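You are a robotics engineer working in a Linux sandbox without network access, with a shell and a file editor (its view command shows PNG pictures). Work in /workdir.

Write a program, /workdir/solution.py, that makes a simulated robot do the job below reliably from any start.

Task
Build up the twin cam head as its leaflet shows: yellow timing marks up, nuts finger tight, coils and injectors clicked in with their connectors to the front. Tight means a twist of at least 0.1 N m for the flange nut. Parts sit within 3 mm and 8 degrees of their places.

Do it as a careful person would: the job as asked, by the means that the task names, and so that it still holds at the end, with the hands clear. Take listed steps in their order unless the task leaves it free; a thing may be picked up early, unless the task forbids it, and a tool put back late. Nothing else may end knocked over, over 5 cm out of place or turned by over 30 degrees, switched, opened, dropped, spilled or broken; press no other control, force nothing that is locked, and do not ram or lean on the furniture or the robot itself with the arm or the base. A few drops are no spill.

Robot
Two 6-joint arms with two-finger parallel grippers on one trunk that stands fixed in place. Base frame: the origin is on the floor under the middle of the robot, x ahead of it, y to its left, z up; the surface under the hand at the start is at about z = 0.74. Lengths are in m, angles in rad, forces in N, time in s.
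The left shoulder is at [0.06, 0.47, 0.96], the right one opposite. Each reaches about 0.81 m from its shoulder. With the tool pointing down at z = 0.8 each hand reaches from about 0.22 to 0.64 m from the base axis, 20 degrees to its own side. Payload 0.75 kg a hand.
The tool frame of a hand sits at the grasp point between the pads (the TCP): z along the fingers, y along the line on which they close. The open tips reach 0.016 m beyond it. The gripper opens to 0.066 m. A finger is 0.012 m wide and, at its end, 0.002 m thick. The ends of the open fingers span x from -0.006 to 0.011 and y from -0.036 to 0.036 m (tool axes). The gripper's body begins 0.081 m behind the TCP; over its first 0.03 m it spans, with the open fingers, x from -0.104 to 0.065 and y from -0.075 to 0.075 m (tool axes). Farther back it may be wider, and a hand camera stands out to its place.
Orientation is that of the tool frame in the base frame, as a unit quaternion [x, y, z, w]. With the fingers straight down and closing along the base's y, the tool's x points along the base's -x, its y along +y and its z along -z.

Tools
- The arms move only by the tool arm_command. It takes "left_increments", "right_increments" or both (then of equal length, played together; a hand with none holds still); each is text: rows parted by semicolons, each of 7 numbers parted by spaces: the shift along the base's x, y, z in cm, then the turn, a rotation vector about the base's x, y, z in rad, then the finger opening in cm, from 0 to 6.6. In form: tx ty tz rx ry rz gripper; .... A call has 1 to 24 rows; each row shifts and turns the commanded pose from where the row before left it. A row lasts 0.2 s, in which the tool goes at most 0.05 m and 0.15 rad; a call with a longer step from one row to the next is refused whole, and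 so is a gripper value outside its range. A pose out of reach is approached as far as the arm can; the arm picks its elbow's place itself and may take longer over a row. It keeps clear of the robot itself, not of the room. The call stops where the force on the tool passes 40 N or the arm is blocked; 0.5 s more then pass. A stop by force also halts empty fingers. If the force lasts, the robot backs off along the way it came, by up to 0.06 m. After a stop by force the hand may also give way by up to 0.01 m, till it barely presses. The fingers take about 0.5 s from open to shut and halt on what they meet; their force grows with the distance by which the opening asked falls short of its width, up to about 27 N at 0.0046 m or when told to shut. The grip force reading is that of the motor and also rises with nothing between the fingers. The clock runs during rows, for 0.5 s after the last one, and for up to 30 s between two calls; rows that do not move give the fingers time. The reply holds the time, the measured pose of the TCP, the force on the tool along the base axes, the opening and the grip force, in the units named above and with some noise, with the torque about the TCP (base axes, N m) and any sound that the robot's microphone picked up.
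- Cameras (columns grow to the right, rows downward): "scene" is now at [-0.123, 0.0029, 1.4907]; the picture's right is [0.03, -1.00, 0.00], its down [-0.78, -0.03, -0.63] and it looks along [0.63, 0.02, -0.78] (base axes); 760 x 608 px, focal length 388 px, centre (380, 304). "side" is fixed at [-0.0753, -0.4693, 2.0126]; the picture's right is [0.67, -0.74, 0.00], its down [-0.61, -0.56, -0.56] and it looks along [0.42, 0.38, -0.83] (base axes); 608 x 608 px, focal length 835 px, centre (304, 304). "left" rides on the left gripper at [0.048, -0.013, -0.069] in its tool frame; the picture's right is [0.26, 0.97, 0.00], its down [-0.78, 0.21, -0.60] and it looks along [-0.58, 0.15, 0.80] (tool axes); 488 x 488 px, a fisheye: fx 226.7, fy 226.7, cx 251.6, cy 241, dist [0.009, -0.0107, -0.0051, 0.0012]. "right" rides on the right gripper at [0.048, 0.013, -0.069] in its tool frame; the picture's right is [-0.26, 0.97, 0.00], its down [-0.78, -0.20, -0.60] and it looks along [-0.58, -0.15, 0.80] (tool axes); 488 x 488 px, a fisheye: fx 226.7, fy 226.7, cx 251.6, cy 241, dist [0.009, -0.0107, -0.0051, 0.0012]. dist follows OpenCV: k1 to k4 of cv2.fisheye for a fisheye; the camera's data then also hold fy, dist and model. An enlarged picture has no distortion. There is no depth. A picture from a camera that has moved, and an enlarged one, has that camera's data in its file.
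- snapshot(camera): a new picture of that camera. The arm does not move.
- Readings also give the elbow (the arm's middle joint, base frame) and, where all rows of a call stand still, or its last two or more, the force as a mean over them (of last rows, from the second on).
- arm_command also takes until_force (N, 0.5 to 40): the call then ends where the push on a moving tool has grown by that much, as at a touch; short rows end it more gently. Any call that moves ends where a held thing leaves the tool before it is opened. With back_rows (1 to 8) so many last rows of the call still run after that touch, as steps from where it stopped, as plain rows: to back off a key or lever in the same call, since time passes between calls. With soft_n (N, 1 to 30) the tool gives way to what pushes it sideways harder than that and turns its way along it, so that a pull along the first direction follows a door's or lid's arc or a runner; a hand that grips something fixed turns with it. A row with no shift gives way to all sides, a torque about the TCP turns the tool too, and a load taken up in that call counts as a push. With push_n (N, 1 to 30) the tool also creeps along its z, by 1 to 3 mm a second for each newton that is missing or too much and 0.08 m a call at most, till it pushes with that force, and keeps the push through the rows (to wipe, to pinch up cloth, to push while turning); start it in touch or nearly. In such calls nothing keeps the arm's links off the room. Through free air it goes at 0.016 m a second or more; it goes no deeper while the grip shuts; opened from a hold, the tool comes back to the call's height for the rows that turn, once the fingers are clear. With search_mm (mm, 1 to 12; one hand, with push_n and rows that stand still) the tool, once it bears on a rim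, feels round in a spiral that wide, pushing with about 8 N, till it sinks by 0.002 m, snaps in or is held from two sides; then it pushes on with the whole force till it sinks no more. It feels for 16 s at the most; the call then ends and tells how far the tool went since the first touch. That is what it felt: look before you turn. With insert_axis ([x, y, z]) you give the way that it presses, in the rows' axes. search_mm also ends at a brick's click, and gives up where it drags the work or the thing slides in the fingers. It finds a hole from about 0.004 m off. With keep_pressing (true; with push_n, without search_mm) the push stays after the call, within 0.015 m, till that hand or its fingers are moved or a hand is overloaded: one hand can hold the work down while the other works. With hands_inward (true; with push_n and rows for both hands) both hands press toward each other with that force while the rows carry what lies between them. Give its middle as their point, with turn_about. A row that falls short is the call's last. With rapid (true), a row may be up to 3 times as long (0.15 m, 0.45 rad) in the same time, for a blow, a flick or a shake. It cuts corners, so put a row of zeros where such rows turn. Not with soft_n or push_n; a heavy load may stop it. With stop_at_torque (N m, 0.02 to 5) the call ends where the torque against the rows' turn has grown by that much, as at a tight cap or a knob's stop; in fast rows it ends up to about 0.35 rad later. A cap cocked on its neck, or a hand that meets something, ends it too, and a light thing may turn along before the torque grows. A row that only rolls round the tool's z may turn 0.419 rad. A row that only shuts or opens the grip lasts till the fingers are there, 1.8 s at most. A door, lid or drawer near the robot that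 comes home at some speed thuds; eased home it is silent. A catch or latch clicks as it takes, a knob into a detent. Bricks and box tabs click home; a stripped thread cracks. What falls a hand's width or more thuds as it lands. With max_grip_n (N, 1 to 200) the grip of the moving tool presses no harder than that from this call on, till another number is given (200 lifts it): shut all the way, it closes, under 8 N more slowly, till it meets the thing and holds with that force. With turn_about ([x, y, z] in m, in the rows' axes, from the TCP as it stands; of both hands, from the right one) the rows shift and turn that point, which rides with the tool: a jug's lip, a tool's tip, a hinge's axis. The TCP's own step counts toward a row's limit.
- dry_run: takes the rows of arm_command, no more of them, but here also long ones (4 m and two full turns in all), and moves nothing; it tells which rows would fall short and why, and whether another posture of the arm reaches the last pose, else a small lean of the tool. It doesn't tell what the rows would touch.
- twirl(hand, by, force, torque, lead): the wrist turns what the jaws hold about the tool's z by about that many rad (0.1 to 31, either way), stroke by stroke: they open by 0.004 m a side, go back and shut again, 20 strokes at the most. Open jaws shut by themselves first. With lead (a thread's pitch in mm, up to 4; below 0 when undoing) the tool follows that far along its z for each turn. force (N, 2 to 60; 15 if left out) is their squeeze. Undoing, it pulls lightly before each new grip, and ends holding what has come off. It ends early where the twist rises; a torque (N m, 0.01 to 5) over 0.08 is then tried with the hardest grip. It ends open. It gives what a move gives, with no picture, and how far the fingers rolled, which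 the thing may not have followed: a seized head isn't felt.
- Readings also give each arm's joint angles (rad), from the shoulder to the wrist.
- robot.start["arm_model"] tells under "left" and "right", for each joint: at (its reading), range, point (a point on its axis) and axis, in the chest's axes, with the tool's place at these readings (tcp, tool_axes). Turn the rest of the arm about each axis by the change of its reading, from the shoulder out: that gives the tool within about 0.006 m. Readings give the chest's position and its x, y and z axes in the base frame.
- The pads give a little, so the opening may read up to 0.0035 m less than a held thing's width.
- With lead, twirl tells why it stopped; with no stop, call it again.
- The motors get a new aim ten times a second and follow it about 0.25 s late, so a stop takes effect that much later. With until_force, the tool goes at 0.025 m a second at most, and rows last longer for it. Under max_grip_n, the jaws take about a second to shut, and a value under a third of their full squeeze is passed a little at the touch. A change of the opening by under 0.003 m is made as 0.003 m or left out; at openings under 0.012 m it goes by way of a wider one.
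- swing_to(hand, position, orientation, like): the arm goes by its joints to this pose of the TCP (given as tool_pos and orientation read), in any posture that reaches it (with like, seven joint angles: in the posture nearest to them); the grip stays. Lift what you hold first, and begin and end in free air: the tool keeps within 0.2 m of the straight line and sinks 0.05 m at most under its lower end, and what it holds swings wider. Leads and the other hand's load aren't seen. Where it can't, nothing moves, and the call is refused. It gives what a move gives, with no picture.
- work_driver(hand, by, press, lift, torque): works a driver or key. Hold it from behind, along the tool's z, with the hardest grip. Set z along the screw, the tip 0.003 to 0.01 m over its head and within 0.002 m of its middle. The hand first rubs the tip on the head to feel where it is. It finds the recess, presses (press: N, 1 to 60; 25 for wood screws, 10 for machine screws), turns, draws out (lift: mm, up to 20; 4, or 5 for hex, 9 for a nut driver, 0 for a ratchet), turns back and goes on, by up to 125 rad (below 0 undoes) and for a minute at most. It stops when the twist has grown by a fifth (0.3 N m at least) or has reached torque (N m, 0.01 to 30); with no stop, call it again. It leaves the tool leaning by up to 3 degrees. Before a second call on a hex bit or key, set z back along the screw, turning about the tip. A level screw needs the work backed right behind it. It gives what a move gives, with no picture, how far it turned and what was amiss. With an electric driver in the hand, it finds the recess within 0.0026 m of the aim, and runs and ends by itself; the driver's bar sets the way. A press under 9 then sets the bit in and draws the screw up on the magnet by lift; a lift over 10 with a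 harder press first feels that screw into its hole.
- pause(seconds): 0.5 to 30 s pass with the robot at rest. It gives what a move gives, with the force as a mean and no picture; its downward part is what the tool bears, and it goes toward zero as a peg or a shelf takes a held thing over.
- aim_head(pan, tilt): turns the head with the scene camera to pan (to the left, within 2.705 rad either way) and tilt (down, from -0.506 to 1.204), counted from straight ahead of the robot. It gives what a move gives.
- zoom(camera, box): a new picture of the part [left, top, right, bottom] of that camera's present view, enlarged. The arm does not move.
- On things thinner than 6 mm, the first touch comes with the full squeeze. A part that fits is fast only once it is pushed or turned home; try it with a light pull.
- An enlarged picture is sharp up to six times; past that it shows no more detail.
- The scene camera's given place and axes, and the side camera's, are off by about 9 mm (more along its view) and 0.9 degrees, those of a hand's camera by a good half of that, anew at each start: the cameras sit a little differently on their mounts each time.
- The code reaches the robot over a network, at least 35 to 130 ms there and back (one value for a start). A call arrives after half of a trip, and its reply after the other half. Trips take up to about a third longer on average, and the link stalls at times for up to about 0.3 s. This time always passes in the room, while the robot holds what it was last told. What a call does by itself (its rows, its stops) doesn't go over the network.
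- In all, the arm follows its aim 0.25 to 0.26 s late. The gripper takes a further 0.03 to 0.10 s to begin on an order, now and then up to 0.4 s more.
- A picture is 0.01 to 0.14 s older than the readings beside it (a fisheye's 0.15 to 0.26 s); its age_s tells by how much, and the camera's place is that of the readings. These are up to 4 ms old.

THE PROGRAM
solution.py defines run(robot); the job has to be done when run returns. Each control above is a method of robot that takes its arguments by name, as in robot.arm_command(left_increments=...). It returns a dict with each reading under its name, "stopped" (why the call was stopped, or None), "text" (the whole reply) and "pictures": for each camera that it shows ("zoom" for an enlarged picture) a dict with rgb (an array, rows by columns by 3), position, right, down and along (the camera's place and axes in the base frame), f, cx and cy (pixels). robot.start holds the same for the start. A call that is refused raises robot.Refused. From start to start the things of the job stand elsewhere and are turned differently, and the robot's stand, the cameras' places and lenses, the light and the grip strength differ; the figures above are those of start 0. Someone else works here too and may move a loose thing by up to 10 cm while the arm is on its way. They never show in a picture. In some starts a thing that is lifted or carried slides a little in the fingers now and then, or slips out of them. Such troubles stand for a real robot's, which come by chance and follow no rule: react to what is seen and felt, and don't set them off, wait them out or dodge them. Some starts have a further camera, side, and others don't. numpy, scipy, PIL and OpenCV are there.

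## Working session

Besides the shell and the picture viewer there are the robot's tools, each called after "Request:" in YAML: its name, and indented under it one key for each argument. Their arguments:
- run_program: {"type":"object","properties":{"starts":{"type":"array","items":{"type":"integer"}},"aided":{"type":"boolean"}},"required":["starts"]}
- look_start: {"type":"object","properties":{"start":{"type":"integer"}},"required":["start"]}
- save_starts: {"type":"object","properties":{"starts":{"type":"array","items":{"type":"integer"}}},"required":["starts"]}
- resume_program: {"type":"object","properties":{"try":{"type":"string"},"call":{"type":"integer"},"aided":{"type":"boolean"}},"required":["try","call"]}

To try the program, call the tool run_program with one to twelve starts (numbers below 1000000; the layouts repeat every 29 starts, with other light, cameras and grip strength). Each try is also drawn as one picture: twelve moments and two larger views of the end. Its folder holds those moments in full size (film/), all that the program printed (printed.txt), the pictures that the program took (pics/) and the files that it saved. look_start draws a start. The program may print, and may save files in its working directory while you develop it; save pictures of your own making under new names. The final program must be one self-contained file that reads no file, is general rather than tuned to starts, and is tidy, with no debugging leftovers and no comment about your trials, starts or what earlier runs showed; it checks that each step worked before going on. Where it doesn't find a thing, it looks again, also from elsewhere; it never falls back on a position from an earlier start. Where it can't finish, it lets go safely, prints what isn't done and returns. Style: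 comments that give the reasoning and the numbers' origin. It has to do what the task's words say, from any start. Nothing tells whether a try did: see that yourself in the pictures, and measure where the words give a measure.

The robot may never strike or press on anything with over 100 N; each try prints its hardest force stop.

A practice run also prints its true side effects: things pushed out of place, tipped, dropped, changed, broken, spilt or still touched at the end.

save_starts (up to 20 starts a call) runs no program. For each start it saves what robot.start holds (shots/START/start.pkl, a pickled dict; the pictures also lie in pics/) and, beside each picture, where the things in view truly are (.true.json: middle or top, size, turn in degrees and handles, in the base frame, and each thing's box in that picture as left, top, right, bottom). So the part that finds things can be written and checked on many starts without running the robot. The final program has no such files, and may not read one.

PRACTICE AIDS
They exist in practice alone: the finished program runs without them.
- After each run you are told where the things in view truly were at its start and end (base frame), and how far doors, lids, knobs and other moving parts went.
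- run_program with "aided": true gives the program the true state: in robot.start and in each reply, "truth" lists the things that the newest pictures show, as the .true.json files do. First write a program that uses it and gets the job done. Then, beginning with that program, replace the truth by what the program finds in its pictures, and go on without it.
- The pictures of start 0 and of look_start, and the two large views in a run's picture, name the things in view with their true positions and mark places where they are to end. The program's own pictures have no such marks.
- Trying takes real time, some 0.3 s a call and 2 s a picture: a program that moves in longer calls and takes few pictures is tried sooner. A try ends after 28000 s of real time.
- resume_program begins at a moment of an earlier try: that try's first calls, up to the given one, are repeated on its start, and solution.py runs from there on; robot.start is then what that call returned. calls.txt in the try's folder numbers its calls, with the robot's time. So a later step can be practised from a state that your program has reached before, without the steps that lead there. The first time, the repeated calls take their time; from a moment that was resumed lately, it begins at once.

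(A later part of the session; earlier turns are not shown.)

```bash
cd /workdir && cat src/j_job.py src/z_run.py
```

```text
# ---------------------------------------------------------------- the job

class Job(Cell):
    """The leaflet's steps.  The head is within the left arm's reach only, so the right one fetches."""

    def allowed(self, point):
        """Whether a part may be taken from there.  The kit lies round the head; farther off stands other
        work, with nuts of its own."""
        return NEAREST < point[0] < FARTHEST and (not self.things or np.linalg.norm((point - self.head.T[:3, 3])[:2]) < 660)

    def survey(self):
        """Find the kit with the scene camera; if something is missing, look again from another angle
        and with another guess at the camera's height."""
        self.park(self.left, self.right)
        for setting in ((0, 0.85, 0), (0.15, 0.75, 25), (-0.15, 0.95, -25), (0, 0.9, 0)):
            self.scene = Scene(self.robot, *setting)
            try:
                return self.find_kit(self.scene.tiles())
            except Trouble as trouble:
                log(trouble)
                missing = trouble
        raise missing

    def find_kit(self, tiles):
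        views, self.things = [view for view, _ in tiles], []
        self.head, tray, stand, cradle = fixtures = [
            Body(name, np.eye(4), shape()) for name, shape in
            (("head", head_shape), ("tray", tray_shape), ("stand", stand_shape), ("cradle", cradle_shape))]
        self.tappets = [Tappet(shift(x, y, 2.8), tray) for x in (28, -28) for y in (-78, -26, 26, 78)]
        self.injectors = [Injector(shift(0, y, 66.4), stand) for y in (82, 36)]
        self.coils = [Coil(shift(0, y, 109.2), stand) for y in (-18, -78)]
        self.camshafts = [Camshaft(shift(x, 0, 33.4), cradle) for x in (-32, 32)]
        stock = self.tappets + self.injectors + self.coils + self.camshafts
        for k, fixture in enumerate(fixtures):
            bodies = [fixture] + [part for part in stock if part.parent is fixture]
            plans = [Plan(view, middle, 360, 2) for view, middle in tiles]
            if not any(locate(plans, bodies, rests, self.things, self.allowed, 3, up=3 if k else 10) > 0.62
                       for rests in np.array_split(standing(3), 15)):
                raise Trouble(f"the {fixture.name} is nowhere to be seen")
            self.things += bodies
            q = self.scene.level(views, fixtures[:k + 1], self.things)
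            log('level', fixture.name, '%.2f' % q, six(to_six(fixture.T)))
        for part in stock:
            part.attach(None)
        Fit(views, stock, {part: part.lying for part in stock}, self.things, (3, 2, 1.5, 1))
        self.marks = list(self.things)
        self.bridges, self.nuts = [Bridge(), Bridge()], [Nut() for _ in STUDS]
        for parts, step, yaws in ((self.bridges, 3, standing(3, 180)), (self.nuts, 1.2, standing(15, 60))):
            plans = [Plan(view, middle, 330, step) for view, middle in tiles]
            for part in parts:
                if locate(plans, [part], yaws, self.things, self.allowed) < part.plain - 0.05:
                    raise Trouble(f"a {part.name} is nowhere to be seen")
                log('found', part.name, six(to_six(shift(595, 125, 740) @ inv(self.head.T) @ part.T)))
                self.things.append(part)
        for shaft in self.camshafts:
            red, _, blue = views[1].colours(views[1].project(shaft.T[:3, 3] + 8 * Z))
            shaft.side = 1 if red > blue else -1       # blue goes to the inlet's side, red to the exhaust's
            log('band', red, blue)
        for parts in (self.camshafts, self.bridges, self.nuts):     # the near ones lie in the way of the far ones
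            parts.sort(key=lambda part: part.centre[0])
        overview = self.scene.overview()
        for part in self.parts():
            part.origin, part.before = part.centre, overview

    def calibrate(self):
        """Teach each arm where its hand truly is, from its camera's views of the kit."""
        head = self.head.T[:3, 3]
        sights = {self.left: ((-145, 205, 190, -20, 15), (-65, 95, 190, -30, 35), (5, 25, 190, -45, 45)),
                  self.right: ((-175, -375, 190, 20, 20), (-75, -225, 190, 45, 35), (-55, -375, 160, 15, 25))}
        for arm, poses in sights.items():
            if find_camera_mount(arm).quality() < 0.7:
                raise Trouble(f"the {arm.side} camera does not show the fingers")
            arm.opening, good = 36, 0
            for *offset, azimuth, tilt in poses * 2:
                arm.go(pose(head + offset, aim(azimuth * DEG, tilt * DEG)))
                before = arm.hand.T
                fit = sight(arm, self.marks, arm.snapshot())
                log('sight', fit and round(fit.quality(), 2), six(difference(arm.hand.T, before)))
                if fit:
                    arm.seen(fit.covariance[arm.hand])
                    good += 1
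                if good == 3:
                    break
            else:
                raise Trouble(f"the {arm.side} camera does not show the kit")
            self.park(arm)

    # -- the steps

    def fit_tappet(self, tappet, seat):
        """It is let go when 10 mm deep, and slides down the rest of its 13 mm."""
        arm = self.left
        if not tappet.placed:
            self.take(tappet, [shift(z=2) @ seat], tappet.fit)
            seat = shift(z=-2) @ self.best_turn(arm, tappet, shift(z=2) @ seat, inv(tappet.T))[0]
            self.put_in(arm, shift(z=13) @ seat, np.zeros(3), 9.5, tappet.gripped)
            tappet.placed = True
            self.let_go(arm, 35)
            arm.go(within_reach(arm, shift(z=20) @ arm.hand.T), pace=10)
        self.check_seated(arm, tappet, seat, (0.3, 0.3, 3, 0.02, 0.02, 0.001))

    def fit_camshaft(self, shaft, seat):
        arm = self.left
        if not shaft.placed:
            self.take(shaft, [seat], shaft.fit)
            self.lay_in(shaft, seat)
            shaft.placed = True
            self.let_go(arm, 33)
        self.check_seated(arm, shaft, seat, (1, 1, 2, 0.01, 0.05, 0.01))
        self.park(arm)
        if not shaft.agrees(self.scene.view(apply(seat, 122 * Y), 80)):     # its tail fits either way up
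            shaft.T, shaft.placed = seat @ turn(np.pi * Y), False
            raise Trouble("the camshaft's timing mark is not up")

    def lay_in(self, shaft, seat):
        """Its flat tail meets its slot 14.5 mm above the saddles, with 2 mm of play, and 7 mm above them
        its thrust collars have as much between the bearing walls.  It is lined up before each."""
        arm, ends = self.left, np.array([(0, -115, 0), (0, 95, 0)])

        def lower(heights, highest, within):
            for height in heights:
                arm.go(shift(z=height) @ seat @ inv(shaft.T), pace=4, free=height > 16)
                log('   lower', height, six(difference(shaft.world, seat)), arm.force)
                misses = apply(shaft.world, ends) - apply(seat, ends)
                if misses[:, 2].max() < highest and np.abs(misses[:, :2]).max() < within:
                    break
            return misses[:, 2].max() < highest

        travel(arm, shift(z=42) @ seat @ inv(shaft.T), self.others())
        for _ in range(5):
            self.look(arm, shaft, shaft.gripped)
            lower((32, 25, 22, 19, 20, 19), 23, 1.2)
            if lower((10, 9, 8), 12.5, 1.0) and lower((1, -1), 3, 2):
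                return
            arm.go(shift(z=30) @ seat @ inv(shaft.T), pace=4, free=False)
        raise Trouble("the camshaft does not go in")

    def fit_bridge(self, bridge, seat):
        arm, rise = self.left, STUD_TIP - SADDLE
        if not bridge.placed:
            self.take(bridge, [seat], bridge.fit)
            seat = self.best_turn(arm, bridge, seat, inv(bridge.T))[0]
            self.put_in(arm, shift(z=rise) @ seat, np.array([(-70, 0, 0), (70, 0, 0)]), rise - 2, bridge.gripped)
            bridge.placed = True
            self.let_go(arm, 28)
        self.check_seated(arm, bridge, seat, (1, 1, 2, 0.01, 0.02, 0.01))

    def plan_strokes(self, nut, seat):
        """The fingers' tilt, and the longest swing round the stud that the arm then manages with ease.
        Closing fingers turn a nut on by the 15 degrees that bring its flats in line, so a swing of 45
        degrees takes it from flat to flat."""
        arm, plans = self.left, []
        near = [b for b in self.others(nut) if np.linalg.norm(b.T[:3, 3] - seat[:3, 3]) < 200]
        for swing, tilt in itertools.product((45, 105), range(20, 57, 2)):
            hands = [shift(z=z) @ seat @ turn(a * swing * DEG * Z) @ nut_grasp(tilt) for a, z in ((-0.5, 0), (0, 8), (0.5, 8))]
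            least = min(ease(arm, T) for T in hands)
            if least > 0:
                room = min(clearance(apply(T, hand_points(arm, 28)), near, 3) for T in hands)
                plans.append((min(least, 0.7) + swing / 400 * (least > 0.45) - (room < 1.5) - tilt / 2000, tilt, swing * DEG))
        if not plans:
            raise Trouble("a stud is out of reach")
        log(' strokes', max(plans)[:2], max(plans)[2] / DEG)
        return max(plans)[1:]

    def fit_nut(self, nut, started):
        arm, foot = self.left, started[:3, 3] - NUT_TRAVEL * Z
        seat = pose(foot, rot(arm.kinematics.bearing(foot) * Z))
        tilt, swing = self.plan_strokes(nut, seat)
        if nut.placed:
            nut.placed = next(self.inspect(arm, nut, nut.T, (0.3, 0.3, 2.5, 0.003, 0.003, 0.25)), None) is not None
            if not nut.placed:
                raise Trouble("the nut is not on its stud")
            nut.T = pose(foot + np.clip(nut.T[2, 3] - foot[2], 0, NUT_TRAVEL) * Z, nut.T[:3, :3])
            start = shift(z=nut.T[2, 3] - foot[2]) @ seat @ turn(swing / 2 * Z) @ nut_grasp(tilt)
            arm.opening = 28
            travel(arm, within_reach(arm, backed(start, 20)), self.others())
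            arm.go(backed(start, 8), pace=6)
            arm.sink(np.zeros(3), start[:3, 3], 1.3, back=unit(backed(start, 1)[:3, 3] - start[:3, 3]), tries=5)
        else:
            self.take(nut, [], [nut_grasp(min(tilt, 54))])
            self.start_nut(nut, seat)
        try:
            self.run_down(nut, seat, nut_grasp(tilt), swing)
        finally:
            self.let_go(arm, 28)

    def start_nut(self, nut, seat):
        """Its chamfer takes the stud's tip 2 mm deep, before the threads meet."""
        arm, started = self.left, shift(z=NUT_TRAVEL) @ seat
        self.put_in(arm, shift(z=2) @ started, np.zeros(3), 1.0, nut.gripped, within=0.6)
        arm.slide(nut.T[:3, 3], (0, 0, -2), free=False)
        self.look(arm, nut, nut.gripped)
        miss = difference(nut.world, started)
        log('  ON?', six(miss))
        if not -0.9 < miss[2] < 1.3 or np.linalg.norm(miss[:2]) > 2.5:
            arm.go(shift(z=14) @ arm.hand.T, pace=5, free=False)
            raise Trouble("the nut is not on its stud")
        nut.attach(None)
        arm.held, nut.placed, nut.T = None, True, started

    def run_down(self, nut, seat, grasp, swing):
        """Turn the nut, stroke by stroke, till it is down and stays put while the fingers are dragged
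        round its corners.  That takes about 0.2 N m, and forces them apart by up to 2 mm."""
        arm, foot, middle = self.left, seat[:3, 3], yaw_of(seat)
        height, unseen, seen, stuck, last, bias = nut.T[2, 3] - foot[2], 0.0, None, 0, False, np.zeros(3)
        for count in range(90):
            # The last strokes end at two angles in turn: a nut that follows them can't look unmoved.
            last = last or height < 0.5
            angle = wrap(azimuth_of(arm.hand.T) - middle) + swing / 2 - 14 * DEG * (last and count % 2)
            while angle > 5 * DEG and ease(arm, about(foot, -angle) @ arm.hand.T) < -0.2:
                angle -= 3 * DEG
            arm.orbit(arm.hand.T, foot, -angle, PITCH * angle / (2 * np.pi), free=False, opening=0, push=np.r_[-Z, 0, 0, 0])
            if not NUT_FLATS - 3.5 < arm.width < NUT_FLATS + 3:     # it measures 15 mm across its corners
                raise Trouble("the fingers missed the nut")
            forced, drop, yaw = arm.width > NUT_FLATS, PITCH * (angle + 15 * DEG) / (2 * np.pi), azimuth_of(arm.hand.T)
            height, unseen = max(height - drop, 0), unseen + drop
            nut.T = pose(foot + height * Z, rot(yaw * Z))
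            log('  stroke %.0f w %.1f h %.1f' % (angle / DEG, arm.width, height), 't', arm.reply['t'], end=' ')
            if height < 1.0:
                swing = 45 * DEG
            goal = shift(z=height) @ seat @ turn(swing / 2 * Z) @ grasp
            back = wrap(middle - azimuth_of(arm.hand.T)) + swing / 2
            arm.orbit(about(foot, -back) @ shift(*bias) @ goal, foot, back, opening=28)
            bias = np.clip(bias - 0.4 * (arm.hand.T - goal)[:3, 3], -2, 2)
            log('back', (arm.hand.T - goal)[:3, 3])
            if unseen > PITCH or forced or last:
                unseen = 0.0
                if self.look(arm, nut, (0.3, 0.3, 0.7, 0.003, 0.003, 0.25)) < 0.35:
                    raise Trouble("the nut is not on its stud")
                height = max(height + np.clip(nut.T[2, 3] - foot[2] - 0.3 - height, -0.7, 0.7), 0)     # it looks 0.3 mm too high
                last = (last or forced) and height < 1.2
                unmoved = last and seen is not None and abs(wrap(yaw_of(nut.T) - seen, 60 * DEG)) < 5 * DEG
                stuck, seen = (stuck + 1) * unmoved, yaw_of(nut.T)
                log('   height %.2f seen %.2f yaw %.0f' % (height, nut.T[2, 3] - foot[2], seen / DEG), stuck, nut_truth(self, arm, foot))
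                goal = shift(z=height) @ seat @ turn(swing / 2 * Z) @ grasp
                if stuck == 2:
                    log('  TIGHT')
                    return
            for _ in range(3):
                if np.linalg.norm((goal - arm.hand.T)[:3, 3]) > 1.8:
                    arm.slide(np.zeros(3), (goal - arm.hand.T)[:3, 3], upright=1)
        raise Trouble("the nut does not get tight")

    def click_in(self, part, seat):
        """Push an injector or a coil down its bore till it is heard to snap in: first while holding it, and
        since it slides through the pads at about 20 N, then on its top."""
        arm, mouth, doubts = self.left, shift(z=part.depth) @ seat, (0.5, 0.5, 3, 0.01, 0.01, 0.05)
        if not part.placed:
            self.take(part, [mouth, seat], part.fit)
            # Its dark tip shows well against the bench, but not against the bore.
            travel(arm, shift(-105, 155, 67 + part.length) @ self.head.T @ inv(part.T), self.others())
            self.look(arm, part, part.gripped)
            self.put_in(arm, mouth, -part.length * Z, min(part.depth - 4, 19), (0.3, 0.1, 0.3, 0.002, 0.002, 0.005), within=0.5)
            part.placed, arm.heard = True, ""
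            for short in (14, 3, -1):
                if part.world[2, 3] > seat[2, 3] + short + 1:
                    arm.go(shift(z=short) @ seat @ inv(part.T), pace=6, free=False)
                    log('   deeper', six(difference(part.world, seat)), arm.force)
            arm.snap_in(apply(part.T, -40 * Z), (8, 13, 17, 20))
            self.let_go(arm, part.opening - 2)
        self.check_seated(arm, part, seat, doubts, proud=6)
        if "snap" not in arm.heard:
            self.push_down(arm, part, (5, 10, 15, 19, 22, 25, 27, 29, 29))
            self.check_seated(arm, part, seat, doubts)
        if "snap" not in arm.heard:
            raise Trouble(f"the {part.name} did not click")
        arm.heard = ""

    # -- the whole

    def steps(self):
        """What is to be done with which part, and where on the head, in the leaflet's order."""
        steps = [(self.fit_tappet, part, (*bore, DECK - 13)) for part, bore in zip(self.tappets, BORES)]
        steps += [(self.fit_camshaft, part, (45 * part.side, 0, SADDLE)) for part in self.camshafts]
        steps += [(self.fit_bridge, part, (0, y, SADDLE)) for part, y in zip(self.bridges, (-95, 95))]
        steps += [(self.fit_nut, part, (*stud, SADDLE + BRIDGE_HEIGHT + NUT_TRAVEL)) for part, stud in zip(self.nuts, STUDS)]
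        for parts, places, rim in ((self.injectors, PORTS, BOSS_TOP), (self.coils, WELLS, WELL_TOP)):
            steps += [(self.click_in, part, (*place, rim + part.length - part.depth)) for part, place in zip(parts, places)]
        return [(step, part, self.head.T @ shift(*place)) for step, part, place in steps]

    def do(self, step, part, seat):
        """Try a step again and again, each time from what is then to be seen."""
        for attempt in range(10):
            log('=====', step.__name__, apply(inv(self.head.T), seat[:3, 3]).round(), 'attempt', attempt, 't', max(self.left.reply['t'], self.right.reply['t']), 'call', self.robot.n)
            try:
                self.free_hands(keep=part if attempt % 2 and part.ready else None)
                if not part.placed and part is not self.left.held:
                    self.find(part)
                return step(part, seat)
            except (Trouble, self.robot.Refused) as trouble:
                log('TROUBLE', trouble, truth_of(self, part))
                report(f"Setback: {trouble}.")
                if part.fallen and np.linalg.norm((part.centre - apply(seat, part.middle))[:2]) < 12:
                    part.T, part.placed, part.fallen = seat, True, False        # it may have dropped into its seat
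                elif not (part.fallen or part.placed or part.parent):
                    part.misses += 1
        raise Trouble(f"the {part.name} could not be fitted")

    def free_hands(self, keep=None):
        """Let go of what is in its seat and put down the rest; the left hand may keep one part."""
        for arm in (self.left, self.right):
            if arm.held and arm.held.placed:
                self.let_go(arm, arm.held.opening - 2)
            elif arm.held and not (arm.held is keep and arm is self.left):
                arm.go(within_reach(arm, shift(z=20) @ arm.hand.T), pace=6, free=False)
                self.put_down(arm)

    def leave(self):
        """End with the hands empty and clear.  What can't be put down properly is lowered onto whatever is below."""
        for action in (self.free_hands, self.lower_and_release, lambda: self.park(self.left, self.right)):
            try:
                action()
            except (Trouble, self.robot.Refused) as trouble:
                print(f"Setback: {trouble}.")

    def lower_and_release(self):
        for arm in (self.left, self.right):
            if arm.held:
                for _ in range(40):
                    before = arm.hand.T[2, 3]
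                    if not arm.slide(np.zeros(3), (0, 0, -6), upright=1, free=False) or before - arm.hand.T[2, 3] < 1:
                        break
                self.let_go(arm, arm.held.opening)


def run(robot):
    job, todo = Job(robot), None
    try:
        job.survey()
        job.calibrate()
        todo = job.steps()
        while todo:
            job.do(*todo[0])
            todo.pop(0)
    except (Trouble, robot.Refused) as trouble:
        print(f"Stopped: {trouble}.")
    job.leave()
    if todo == []:
        print("The head is built.")
    else:
        print("Not done:", ", ".join(part.name for _, part, _ in todo) if todo else "all of the job")
```

```bash
cd /workdir && cat src/i_cell.py
```

```text
# ---------------------------------------------------------------- handling

def backed(hand, by):
    """The hand drawn back from a grasp: upwards as far as the fingers' faces let it."""
    return shift(*by * unit(Z - hand[2, 1] * hand[:3, 1])) @ hand


class Cell:
    """The two arms, the scene camera and all that is known to stand on the bench."""

    def __init__(self, robot):
        self.robot = robot
        self.left, self.right = Arm(robot, "left"), Arm(robot, "right")
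        self.scene = None
        self.things = []        # everything that a hand must keep clear of
        self.marks = []         # those of them whose places are sure enough to steer by

    def others(self, *parts):
        return [b for b in self.things if b not in parts and b.parent is None]

    def parts(self):
        return [b for b in self.things if isinstance(b, Part)]

    def mark(self, part, sure):
        self.marks = [b for b in self.marks if b is not part] + [part] * sure

    def park(self, *arms):
        """To the side, where the arm hides nothing of the kit and is out of the other's way."""
        for arm in arms:
            side = 1 if arm is self.left else -1
            goal = pose((270, 30 + side * 590, 980), aim(0))
            if np.linalg.norm(difference(goal, arm.hand.T)[:3]) > 40:
                travel(arm, goal, self.others())

    # -- choosing poses

    def merit(self, arm, hand, opening, obstacles, rise=30):
        """1 for a pose that is easy to reach and has 4 mm of room, less for a worse one."""
        askew = abs(wrap(arm.kinematics.bearing(hand[:3, 3]) - azimuth_of(hand)))
        if askew > 140 * DEG:
            return -9.0
        least = min(ease(arm, shift(z=z) @ hand) for z in {0, rise})
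        if least > 0:
            room = clearance(apply(hand, hand_points(arm, opening)), obstacles, 4) / 4
            least = least * room if room > 0 else room
        return least - 0.1 * askew * abs(least)

    def merit_at(self, arm, part, T, grasp, opening=None, rise=30):
        near = [b for b in self.others(part) if np.linalg.norm(b.T[:3, 3] - T[:3, 3]) < 330]
        return self.merit(arm, T @ grasp, opening or part.opening - 3, near + [Body("", T, part.shape)], rise)

    def best_turn(self, arm, part, T, grasp):
        """The best of the ways to have the part at T in this grasp, and its merit."""
        merits = [self.merit_at(arm, part, T @ S, grasp) for S in part.turns]
        return T @ part.turns[np.argmax(merits)], max(merits)

    def best_grasp(self, arm, part, places, grasps):
        """The grasp that serves best at all these places of the part; earlier ones are preferred."""
        best, choice = -np.inf, None
        for k, grasp in enumerate(grasps):
            worst = np.inf
            for T in places:
                if worst > best:
                    worst = min(worst, self.best_turn(arm, part, T, grasp)[1] - 0.15 * k / len(grasps))
            if worst > best:
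                best, choice = worst, grasp
        if grasps: log(' grasp', part.name, arm.side, 'merit %.2f' % best, 'tool', choice[:3, 2], choice[:3, 3])
        return choice, best

    def free_spot(self, arm, part):
        """A spot on the bench with room for the part: from the right hand about equally near both shoulders,
        from the left hand near its own, where it tilts the farthest either way."""
        middle = np.array((340, 0) if arm is self.right else (390, 340))
        spots = sorted(itertools.product(range(-60, 81, 20), range(-80, 81, 20)), key=np.linalg.norm)
        points, others = skin(Body("", part.on_bench(turn(part.stage_yaw * Z)), part.shape)), self.others(part)
        return max(middle + spots, key=lambda spot: clearance(points + (*spot, 0), others, 45, bench=False))

    def resting(self, arm, part, grasp, spot, limit=np.inf):
        """How to put down a part in this grasp: as nearly upright as the hand can, or else on its side with its top
        away from the arm, whence it is the easiest to right.  Returns the degrees still amiss, and the pose."""
        keel, options = part.keel(grasp), []
        for lean, sign, off in itertools.product(part.leans, (1, -1), range(-180, 180, 20)):
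            if part.waists and lean > 45:
                yaw, amiss = arm.kinematics.bearing(np.r_[spot, 0]) + np.pi * (sign < 0), lean + 0.3 * abs(off)
            else:
                yaw, amiss = part.stage_yaw + yaw_of(keel), lean + 0.45 * abs(wrap(off, 360 / len(part.turns)))
            if (lean or sign > 0) and amiss < limit:
                options.append((amiss, turn((yaw + off * DEG) * Z) @ turn(part.pitch * X) @ turn(sign * lean * DEG * Y) @ inv(keel)))
        best = (limit, None)
        for amiss, T in sorted(options, key=lambda option: option[0]):
            if amiss < best[0] and (T @ grasp)[2, 2] < -0.5:
                T = part.on_bench(T, spot)
                merit = self.merit_at(arm, part, T, grasp, part.narrow * (lean_of(T) > 0.3))
                if merit > 0.08:
                    best = min(best, (amiss + 50 * max(0, 0.6 - merit), T), key=lambda option: option[0])
        return best

    def approach(self, arm, part, grasp, opening):
        """The least merit on the way into this grasp, at that opening."""
        least = 1.0
        for back in (0, 12, 28, 50):
            if least > 0:
                least = min(least, self.merit_at(arm, part, part.T, inv(part.T) @ backed(part.T @ grasp, back), opening - 1.5, 0))
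        return least

    def righting_move(self, part):
        """The arm, the grasp and the opening that get a part the farthest towards where the left hand can take it.
        In a tight place that counts less than a safe grasp, and after a miss chance has a say."""
        grasps = [g for g in part.righting_grasps() if (part.T @ g)[2, 2] < -0.55 and abs((part.T @ g)[2, 1]) < 0.72]
        best, options = (np.inf, None, None), []
        for arm, grasp in itertools.product((self.left, self.right), grasps):
            merit = self.approach(arm, part, grasp, part.narrow)
            if merit > 0.05:
                risk = 150 * max(0, 0.55 - merit) + 30 * (part.T @ grasp)[2, 1] ** 2 + 20 * part.misses * arm.random.random()
                options.append((risk - 2 * np.clip(apply(inv(grasp), part.middle) @ -Z, 0, 3), arm, grasp))
        spots = {arm: self.free_spot(arm, part) for arm in (self.left, self.right)}
        for risk, arm, grasp in sorted(options, key=lambda option: option[0]):
            if risk < best[0]:
                amiss, T = self.resting(arm, part, grasp, spots[arm], best[0] - risk)
                if T is not None and np.linalg.norm(difference(T, part.T) / np.repeat((30, 0.3), 3)) > 1:
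                    best = (risk + amiss, arm, grasp)
        _, arm, grasp = best
        if arm is None:
            raise Trouble(f"no hand can get at the {part.name}")
        log(' righting', part.name, arm.side, '%.0f' % best[0], len(grasps), len(options), 'merit %.2f' % self.approach(arm, part, grasp, part.narrow), 'tool', (part.T @ grasp)[:3, 2], 'closing', (part.T @ grasp)[:3, 1], 'at', grasp[:3, 3], 'lean %.0f' % (lean_of(part.T) / DEG))
        return arm, grasp, max((part.opening, part.narrow), key=lambda opening: self.approach(arm, part, grasp, opening))

    # -- looking

    def look(self, arm, part, doubts):
        """Find the hand and the part anew in the hand's pictures.  Returns how well the part shows."""
        marks = [b for b in self.marks if b is not part]
        wide = arm.snapshot()
        sighted = sight(arm, marks, wide)
        span = 2 * wide.f * (part.reach + 22) / np.linalg.norm(part.centre - arm.camera.world[:3, 3])
        views = [wide] + ([arm.zoom(wide, wide.project(part.centre), span)] if span < 300 else [])
        obstacles, believed, hand = arm.fingers + self.others(), part.T, arm.hand.T
        doubts = as_covariance(doubts)
        if not sighted and part is not arm.held:        # then the part takes up the hand's error too
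            doubts = doubts + level_doubts(part.T, 2, 0)
        tie, doubts = likeliest(views[-1], part, doubts, obstacles)
        free = {part: doubts} | ({arm.hand: arm.calibration.doubt(arm.q) * 4} if sighted else {})
        fit = Fit(views, marks * bool(sighted) + [part], free, obstacles, (2, 1.5, 1, 1), {part: tie})
        show(fit, part.name)
        quality = fit.quality([part], views[-1])
        log('  look', part.name, 'marks', sighted and round(fit.quality(marks), 2), 'part %.2f %.2f' % (quality, fit.quality([part])), six(to_six(inv(believed) @ part.T)), 'hand', six(difference(arm.hand.T, hand)))
        if quality < 0.35:
            part.T = believed
        if sighted:
            arm.seen(fit.covariance[arm.hand])
        return quality

    def spot(self, part):
        """Check with the scene camera that the part is about where it was, and make its place exact."""
        view, believed, others = self.scene.view(part.centre, part.reach + 60), part.T, self.others(part)
        doubts = level_doubts(part.T, 3, max(part.lying[5], 0.02) * (part.lying[5] > 0.001), 0.3)
        doubts += as_covariance((0, 0, 0, *part.lying[3:5], 0))
        cast_about([view], [part], part, doubts, others, blurs=(6, 3, 2), tries=1500)
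        fit = Fit([view], [part], {part: doubts}, others, (4, 2.5, 1.5, 1, 1), {part: believed})
        show(fit, 'spot_' + part.name)
        log('  spot', part.name, '%.2f' % fit.quality(), six(difference(part.T, believed)))
        if fit.quality() < part.plain:
            part.T = believed
        return fit.quality() >= part.plain

    def find(self, wanted):
        """Make sure of a part's place, and of those of the other waiting parts wherever the picture has changed."""
        self.park(self.left, self.right)
        overview = self.scene.overview()
        changes = {part: Change(part.before, overview) for part in self.parts() if not part.placed}
        for part, change in changes.items():
            share = np.mean(change.at(skin(part)) > 12)
            if share > 0.1: log('   changed', part.name, part.centre, '%.2f' % share)
            if share > 0.4 or (part is wanted and part not in self.marks):
                part.fallen = part.fallen or part.misses > 0 or not self.spot(part)
            if not part.fallen and np.linalg.norm(part.centre - part.origin) < 4:
                part.before = overview
        dump_case(self, wanted, overview)     # DEV
        for part in sorted(changes, key=lambda part: -part.reach):
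            if part.fallen:
                self.search(part, changes[part])
        if wanted.fallen:
            raise Trouble(f"the {wanted.name} is nowhere to be seen")

    def sites(self, part, change, others):
        """Points near which the part may be, and how near.  They lie on the lines of sight along which something has
        changed, wherever these pass just over a surface, and lastly below where the part was last seen."""
        def surfaces(line):
            line = line[(gaps(line, others) < 16) & (gaps(line, others) > 0)]
            while len(line):
                yield line[0]
                line = line[line[:, 2] > line[0, 2] + part.rise + 12]

        last, eye, heights = part.centre, self.scene.camera.T[:3, 3], BENCH + np.arange(14, 160, 4)
        found = [(130, last, 20)]
        for pixel, half in change.patches():
            line = draw_to(change.view.on_level(pixel, BENCH), eye, heights)
            emptied = np.linalg.norm(draw_to(line[0], eye, part.origin[2]) - part.origin) < half
            for k, point in enumerate(surfaces(line[~hidden(line, eye, others)])):
                if self.allowed(point) and half < 250:
                    unlikely = np.linalg.norm((point - last)[:2]) + 100 * (emptied + k + (half < 0.5 * part.reach))
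                    found.append((unlikely, point, abs(half - 0.7 * part.reach) + 15))
        found = [site[1:] for site in sorted(found, key=lambda site: site[0])[:6]]
        below = np.array([(*last[:2], z) for z in heights])
        return found + [(point, 120) for point in surfaces(below) if point[2] > BENCH + 40][:1] + [(below[0], 140)]

    def views_of(self, middle, reach, others):
        """The scene camera's view of all within that reach of a point, and two from a hand, from other sides."""
        def worth(hand):
            eye = apply(hand, arm.camera.T[:3, 3])
            apart = min(np.linalg.norm(unit(eye - middle) - unit(view.camera.T[:3, 3] - middle)) for view in views)
            return min(apart, 0.8) - np.mean(hidden(ring, eye, others))

        def keep(view):
            view.camera = Body("camera", view.camera.world)
            views.append(view)

        self.park(self.left, self.right)
        views, arm, far = [], self.left if middle[1] > 0 else self.right, np.clip(2.2 * reach, 200, 320)
        keep(self.scene.view(middle, reach + 30))
        ring = np.vstack([polygon(middle, radius, 8) for radius in (0.2 * reach, 0.5 * reach)])
        # The point is to show a little beyond the fingertips, where the open fingers hide the least.
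        back = shift(*far * np.array((0.2, 0, -1)) - arm.camera.T[:3, 3])
        hands = [pose(middle, aim(arm.kinematics.bearing(middle) + turned * DEG, tilt * DEG)) @ back
                 for turned in range(-100, 101, 20) for tilt in (-25, -10, 5, 15, 25, 35, 45)]
        hands = [T for T in hands if self.merit(arm, T, 66, others, 0) > 0.25 and clearance(apply(T, hand_points(arm, 66)), others) > 15]
        for _ in range(2 * bool(hands)):
            arm.opening = 66
            travel(arm, max(hands, key=worth), others)
            wide = arm.snapshot()
            if fit := sight(arm, self.marks, wide):
                arm.seen(fit.covariance[arm.hand])
            span = 2 * wide.f * (reach + 10) / far
            keep(arm.zoom(wide, wide.project(middle), span) if span < 235 else wide)        # a wider zoom shows less than the fisheye
        return views

    def search(self, part, change):
        """Look for a part that has fallen or is not where it was."""
        self.mark(part, False)
        others = self.others(*[b for b in self.parts() if b.fallen])
        best = last = Trial(0, 0, part.T)
        for middle, loose in self.sites(part, change, others):
            views, part.T = self.views_of(middle, loose + part.reach, others), last.T
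            dump_site(self, part, views, middle, loose)     # DEV
            if len(views) > 1:
                trial = recognise(views, part, middle, loose, others)
                part.T = trial.T; show(Fit(views, [part], {}, others, (1,)), 'find_' + part.name)     # DEV
                log('   site', middle, '%.0f' % loose, '-> %.2f' % trial.quality, part.centre, 'lean %.0f' % (lean_of(part.T) / DEG))
                best = max(best, trial, key=lambda trial: trial.quality)
            if best.quality > part.plain + 0.05:
                break
        part.fallen = best.quality < part.plain - 0.1
        part.T = last.T if part.fallen else best.T
        part.settle(others)
        log('  not found' if part.fallen else '  FOUND', part.name, '%.2f' % best.quality, part.askew, part.centre, 'z', part.T[:3, 2], truth_of(self, part))

    # -- picking and placing

    def pick(self, arm, part, grasp, opening):
        """Take the part in this grasp and lift it clear, unless a close look shows that it lies otherwise."""
        self.mark(part, False)
        arm.opening, planned = opening, part.T @ grasp
        travel(arm, backed(planned, 28), self.others())
        if self.look(arm, part, part.doubts()) < 0.4 and not part.misses:       # after a miss, three views have just shown it
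            raise Trouble(f"the {part.name} is not where it was")
        goal = part.T @ grasp
        if np.linalg.norm(difference(goal, planned) / np.repeat((8, 8 * DEG), 3)) > 1:
            return
        arm.go(backed(goal, 14), pace=8)
        arm.sink(np.zeros(3), goal[:3, 3], 1.3, back=unit(backed(goal, 1)[:3, 3] - goal[:3, 3]), tries=7)
        log('  at', six(difference(arm.hand.T, goal)))
        if np.linalg.norm(difference(arm.hand.T, goal)[:3]) > max(3.5, part.widths[0] / 5 * (not part.ready)):
            self.let_go(arm, opening)
            raise Trouble(f"the fingers do not get to the {part.name}")
        arm.grip(0)
        log('  grip %.1f' % arm.width, six(difference(arm.hand.T, goal)), arm.reply[arm.side + '_grip_force'])
        if not min(part.widths) - 3.5 < arm.width < max(part.widths) + 1.5:     # the pads give up to 3.5 mm
            self.let_go(arm, opening)
            raise Trouble(f"the fingers missed the {part.name}")
        part.home, part.misses = part.T, 0
        part.attach(arm.hand)
        part.T[1, 3] -= apply(part.T, grasp[:3, 3])[1]      # the fingers centre what they hold
        arm.held = part
        if part.weight:
            arm.bear(part.weight)
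        arm.go(shift(z=25) @ arm.hand.T, pace=8, free=False)
        log('  lifted', six(difference(arm.hand.T, goal)), arm.force, 't', arm.reply['t'], 'call', self.robot.n)

    def let_go(self, arm, opening, lengthwise=False):
        """Open the fingers and draw them back: upwards, or along their length where something overhangs them."""
        part, arm.held = arm.held, None
        if part:
            if part.weight:
                arm.bear(0)
            part.attach(None)
        arm.grip(opening)
        arm.go(within_reach(arm, arm.hand.T @ shift(z=-55) if lengthwise else backed(arm.hand.T, 28)), pace=10)

    def set_down(self, arm, T):
        """Lower the held part to that pose on the bench, till it bears."""
        part = arm.held
        travel(arm, shift(z=14) @ T @ inv(part.T), self.others())
        self.look(arm, part, part.gripped)
        arm.go(shift(z=10) @ T @ inv(part.T), pace=8)
        for _ in range(8):
            before = part.world[2, 3]
            height = before - T[2, 3]
            arm.slide(part.T[:3, 3], (0, 0, -np.clip(height - 3, 3, 6)), upright=1, free=False)
            log('   lower', six(difference(part.world, T)), arm.force[2])
            if before - part.world[2, 3] < 0.8:
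                break
        if part.world[2, 3] - T[2, 3] > 9:      # the lowest thing, a nut, is 13 mm high
            self.things.append(Body("something", pose((*part.centre[:2], BENCH)), lump_shape()))
            raise Trouble(f"something is in the way of the {part.name}")

    def put_down(self, arm):
        """Put what the hand holds on the bench, as nearly upright as it can."""
        part = arm.held
        if part.weight > 3:     # the shoulder can lift that much only nearer to itself
            arm.go(shift(x=min(0, 480 - part.centre[0]), z=10) @ arm.hand.T, pace=10)
        amiss, T = self.resting(arm, part, inv(part.T), self.free_spot(arm, part))
        if T is None:
            raise Trouble(f"there is no way to put the {part.name} down")
        log(' put down', part.name, '%.0f' % amiss, T[:3, 3], 'lean %.0f' % (lean_of(T) / DEG), 'tool', (T @ inv(part.T))[:3, 2])
        self.set_down(arm, T)
        T = pose((*part.world[:2, 3], T[2, 3]), T[:3, :3])
        self.let_go(arm, part.narrow if lean_of(T) > 0.3 else part.opening, lengthwise=bool(part.length))
        part.T, part.askew, part.fallen = T, False, lean_of(T) > 8 * DEG or bool(part.length)      # a tall one may topple

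    def take(self, part, places, grasps):
        """Get the part into the left hand, in a grasp that will also do at those places.  Where it can't, the
        right hand fetches the part, or a hand puts it down in a better way."""
        enough = min(self.best_grasp(self.left, part, places, grasps)[1], 0.45) - 0.25     # some seats are tight in any grasp
        for moves in range(8):
            if part is self.left.held:
                return
            grasp, merit = self.best_grasp(self.left, part, [part.T, *places], grasps)
            if merit > enough and self.best_grasp(self.left, part, [part.T], grasps)[1] > (0.1 if moves or not part.fetch else 0.6):
                part.T = self.best_turn(self.left, part, part.T, grasp)[0]
                self.park(self.right)
                part.ready = True
                self.pick(self.left, part, grasp, part.opening)
                continue
            spot = part.on_bench(turn(part.stage_yaw * Z) @ turn(part.pitch * X), self.free_spot(self.right, part))
            arm, (grasp, merit) = self.right, self.best_grasp(self.right, part, [part.T, spot], part.fetch)
            if merit > 0:
                part.T, opening = self.best_turn(arm, part, part.T, grasp)[0], part.opening
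            else:
                arm, grasp, opening = self.righting_move(part)
            self.park(self.right if arm is self.left else self.left)
            part.ready = False
            self.pick(arm, part, grasp, opening)
            if arm.held:
                self.put_down(arm)
                self.find(part)
        raise Trouble(f"no hand can get at the {part.name}")

    def enter(self, arm, points, rims, depth, within):
        """Lower these points of the held part through these rims, that deep.  A part that stops
        short is lifted out again: pushing on would only skid it or wedge it."""
        part = arm.held
        local = apply(part.T, points)
        # A touch at the rim skids outwards, which leads in only from the near side.
        rims = rims - 0.25 * unit((arm.hand.T[:3, 3] - arm.kinematics.shoulder) * (1, 1, 0))
        arm.sink(local, rims, within, above=1.8)
        misses = np.reshape(rims - apply(arm.hand.T, local), (-1, 3))
        log('   poised', -misses.ravel())
        stuck = 0
        for _ in range(9):
            before = misses[:, 2].mean()
            if before > depth:
                return True
            if stuck > 2 or (stuck and before < 0.5):
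                break
            if stuck:       # caught in the mouth, on an edge
                arm.press(local.reshape(-1, 3).mean(0), 2 + stuck, 1.5 * stuck)
            else:
                misses[:, :2] *= 0.6
                misses[:, 2] = -min(max(4, 3.5 - before), max(depth + 2 - before, 3))
                arm.slide(local, misses, free=False)
            misses = np.reshape(rims - apply(arm.hand.T, local), (-1, 3))
            log('   press' if stuck else '   down', -misses.ravel(), arm.force[2])
            stuck = stuck + 1 if misses[:, 2].mean() < before + 0.7 else 0
        return misses[:, 2].mean() > depth

    def put_in(self, arm, mouth, points, depth, doubts, within=0.7):
        """Bring the held part to the pose where these points of it meet their rims, and on by that depth."""
        part = arm.held
        travel(arm, shift(z=14) @ mouth @ inv(part.T), self.others())
        for _ in range(4):
            self.look(arm, part, doubts)
            for height in (10, 8, 6):       # the shifts that follow leave the turn as it is
                arm.go(shift(z=height) @ mouth @ inv(part.T), pace=8)
                log('  go miss', six(difference(part.world, shift(z=height) @ mouth)))
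                if np.linalg.norm(difference(part.world, mouth)[3:]) < 0.6 * DEG:
                    break
            done = self.enter(arm, points, apply(mouth, points), depth, within)
            log('  ENTER', done, six(difference(part.world, mouth)), 'call', self.robot.n)
            if done:
                return
            arm.go(shift(z=14) @ mouth @ inv(part.T), pace=5, free=False)
        raise Trouble(f"the {part.name} does not go in")

    def push_down(self, arm, part, forces):
        """Press on the part's top with the shut fingertips."""
        bearing = arm.kinematics.bearing(part.top) / DEG
        goal = max((hold(part.top, tilt, bearing + turned) for turned in (0, -20, 20) for tilt in (32, 40, 24)),
                   key=lambda T: min(self.merit(arm, shift(z=4) @ T, 0, self.others()), 0.8))
        arm.opening = 0
        travel(arm, shift(z=10) @ goal, self.others())
        arm.sink(np.zeros(3), goal[:3, 3], 1.0, above=2)
        for _ in range(3):
            before = arm.hand.T[2, 3]
            arm.slide(np.zeros(3), (0, 0, -2.5), free=False)
            if before - arm.hand.T[2, 3] < 1:
                break
        arm.snap_in(4 * X, forces)
        arm.go(within_reach(arm, backed(arm.hand.T, 30)), pace=8, free=False)
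        arm.grip(36)

    def inspect(self, arm, part, T, doubts):
        """How far off that pose the part shows: from where the hand is, and then from other sides."""
        for turned in (None, 0, 30, -30, 10):
            part.T = T
            if turned is not None:
                azimuth = arm.kinematics.bearing(part.centre) + turned * DEG
                sights = [pose(part.top, aim(azimuth, tilt * DEG)) @ shift(z=-back) for back in (30, 50) for tilt in (35, 45, 25, 55)]
                arm.opening = 36
                travel(arm, max(sights, key=lambda T: min(self.merit(arm, T, 44, self.others(), 0), 0.6)), self.others())
            if np.linalg.norm(arm.hand.T[:3, 3] - part.top) < 80 and self.look(arm, part, doubts) > 0.4:
                yield difference(part.T, T)

    def check_seated(self, arm, part, seat, doubts, proud=2.2):
        """Look that the part lies in its seat; from then on it serves as a mark.  One that has caught
        on the way down is given a push, and failing that it has to be picked up again."""
        pushed = False
        for miss in self.inspect(arm, part, seat, doubts):
            log('  SEATED?', part.name, six(miss))
            if np.linalg.norm(miss[:2]) < 2 and -3 < miss[2] < proud and np.linalg.norm(miss[3:]) < 6 * DEG:
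                part.T = seat
                return self.mark(part, True)
            if not pushed and np.linalg.norm(miss[:2]) < 2.5:
                self.push_down(arm, part, (4, 7))
                pushed = True
        part.placed = False
        raise Trouble(f"the {part.name} is not in its seat")
```

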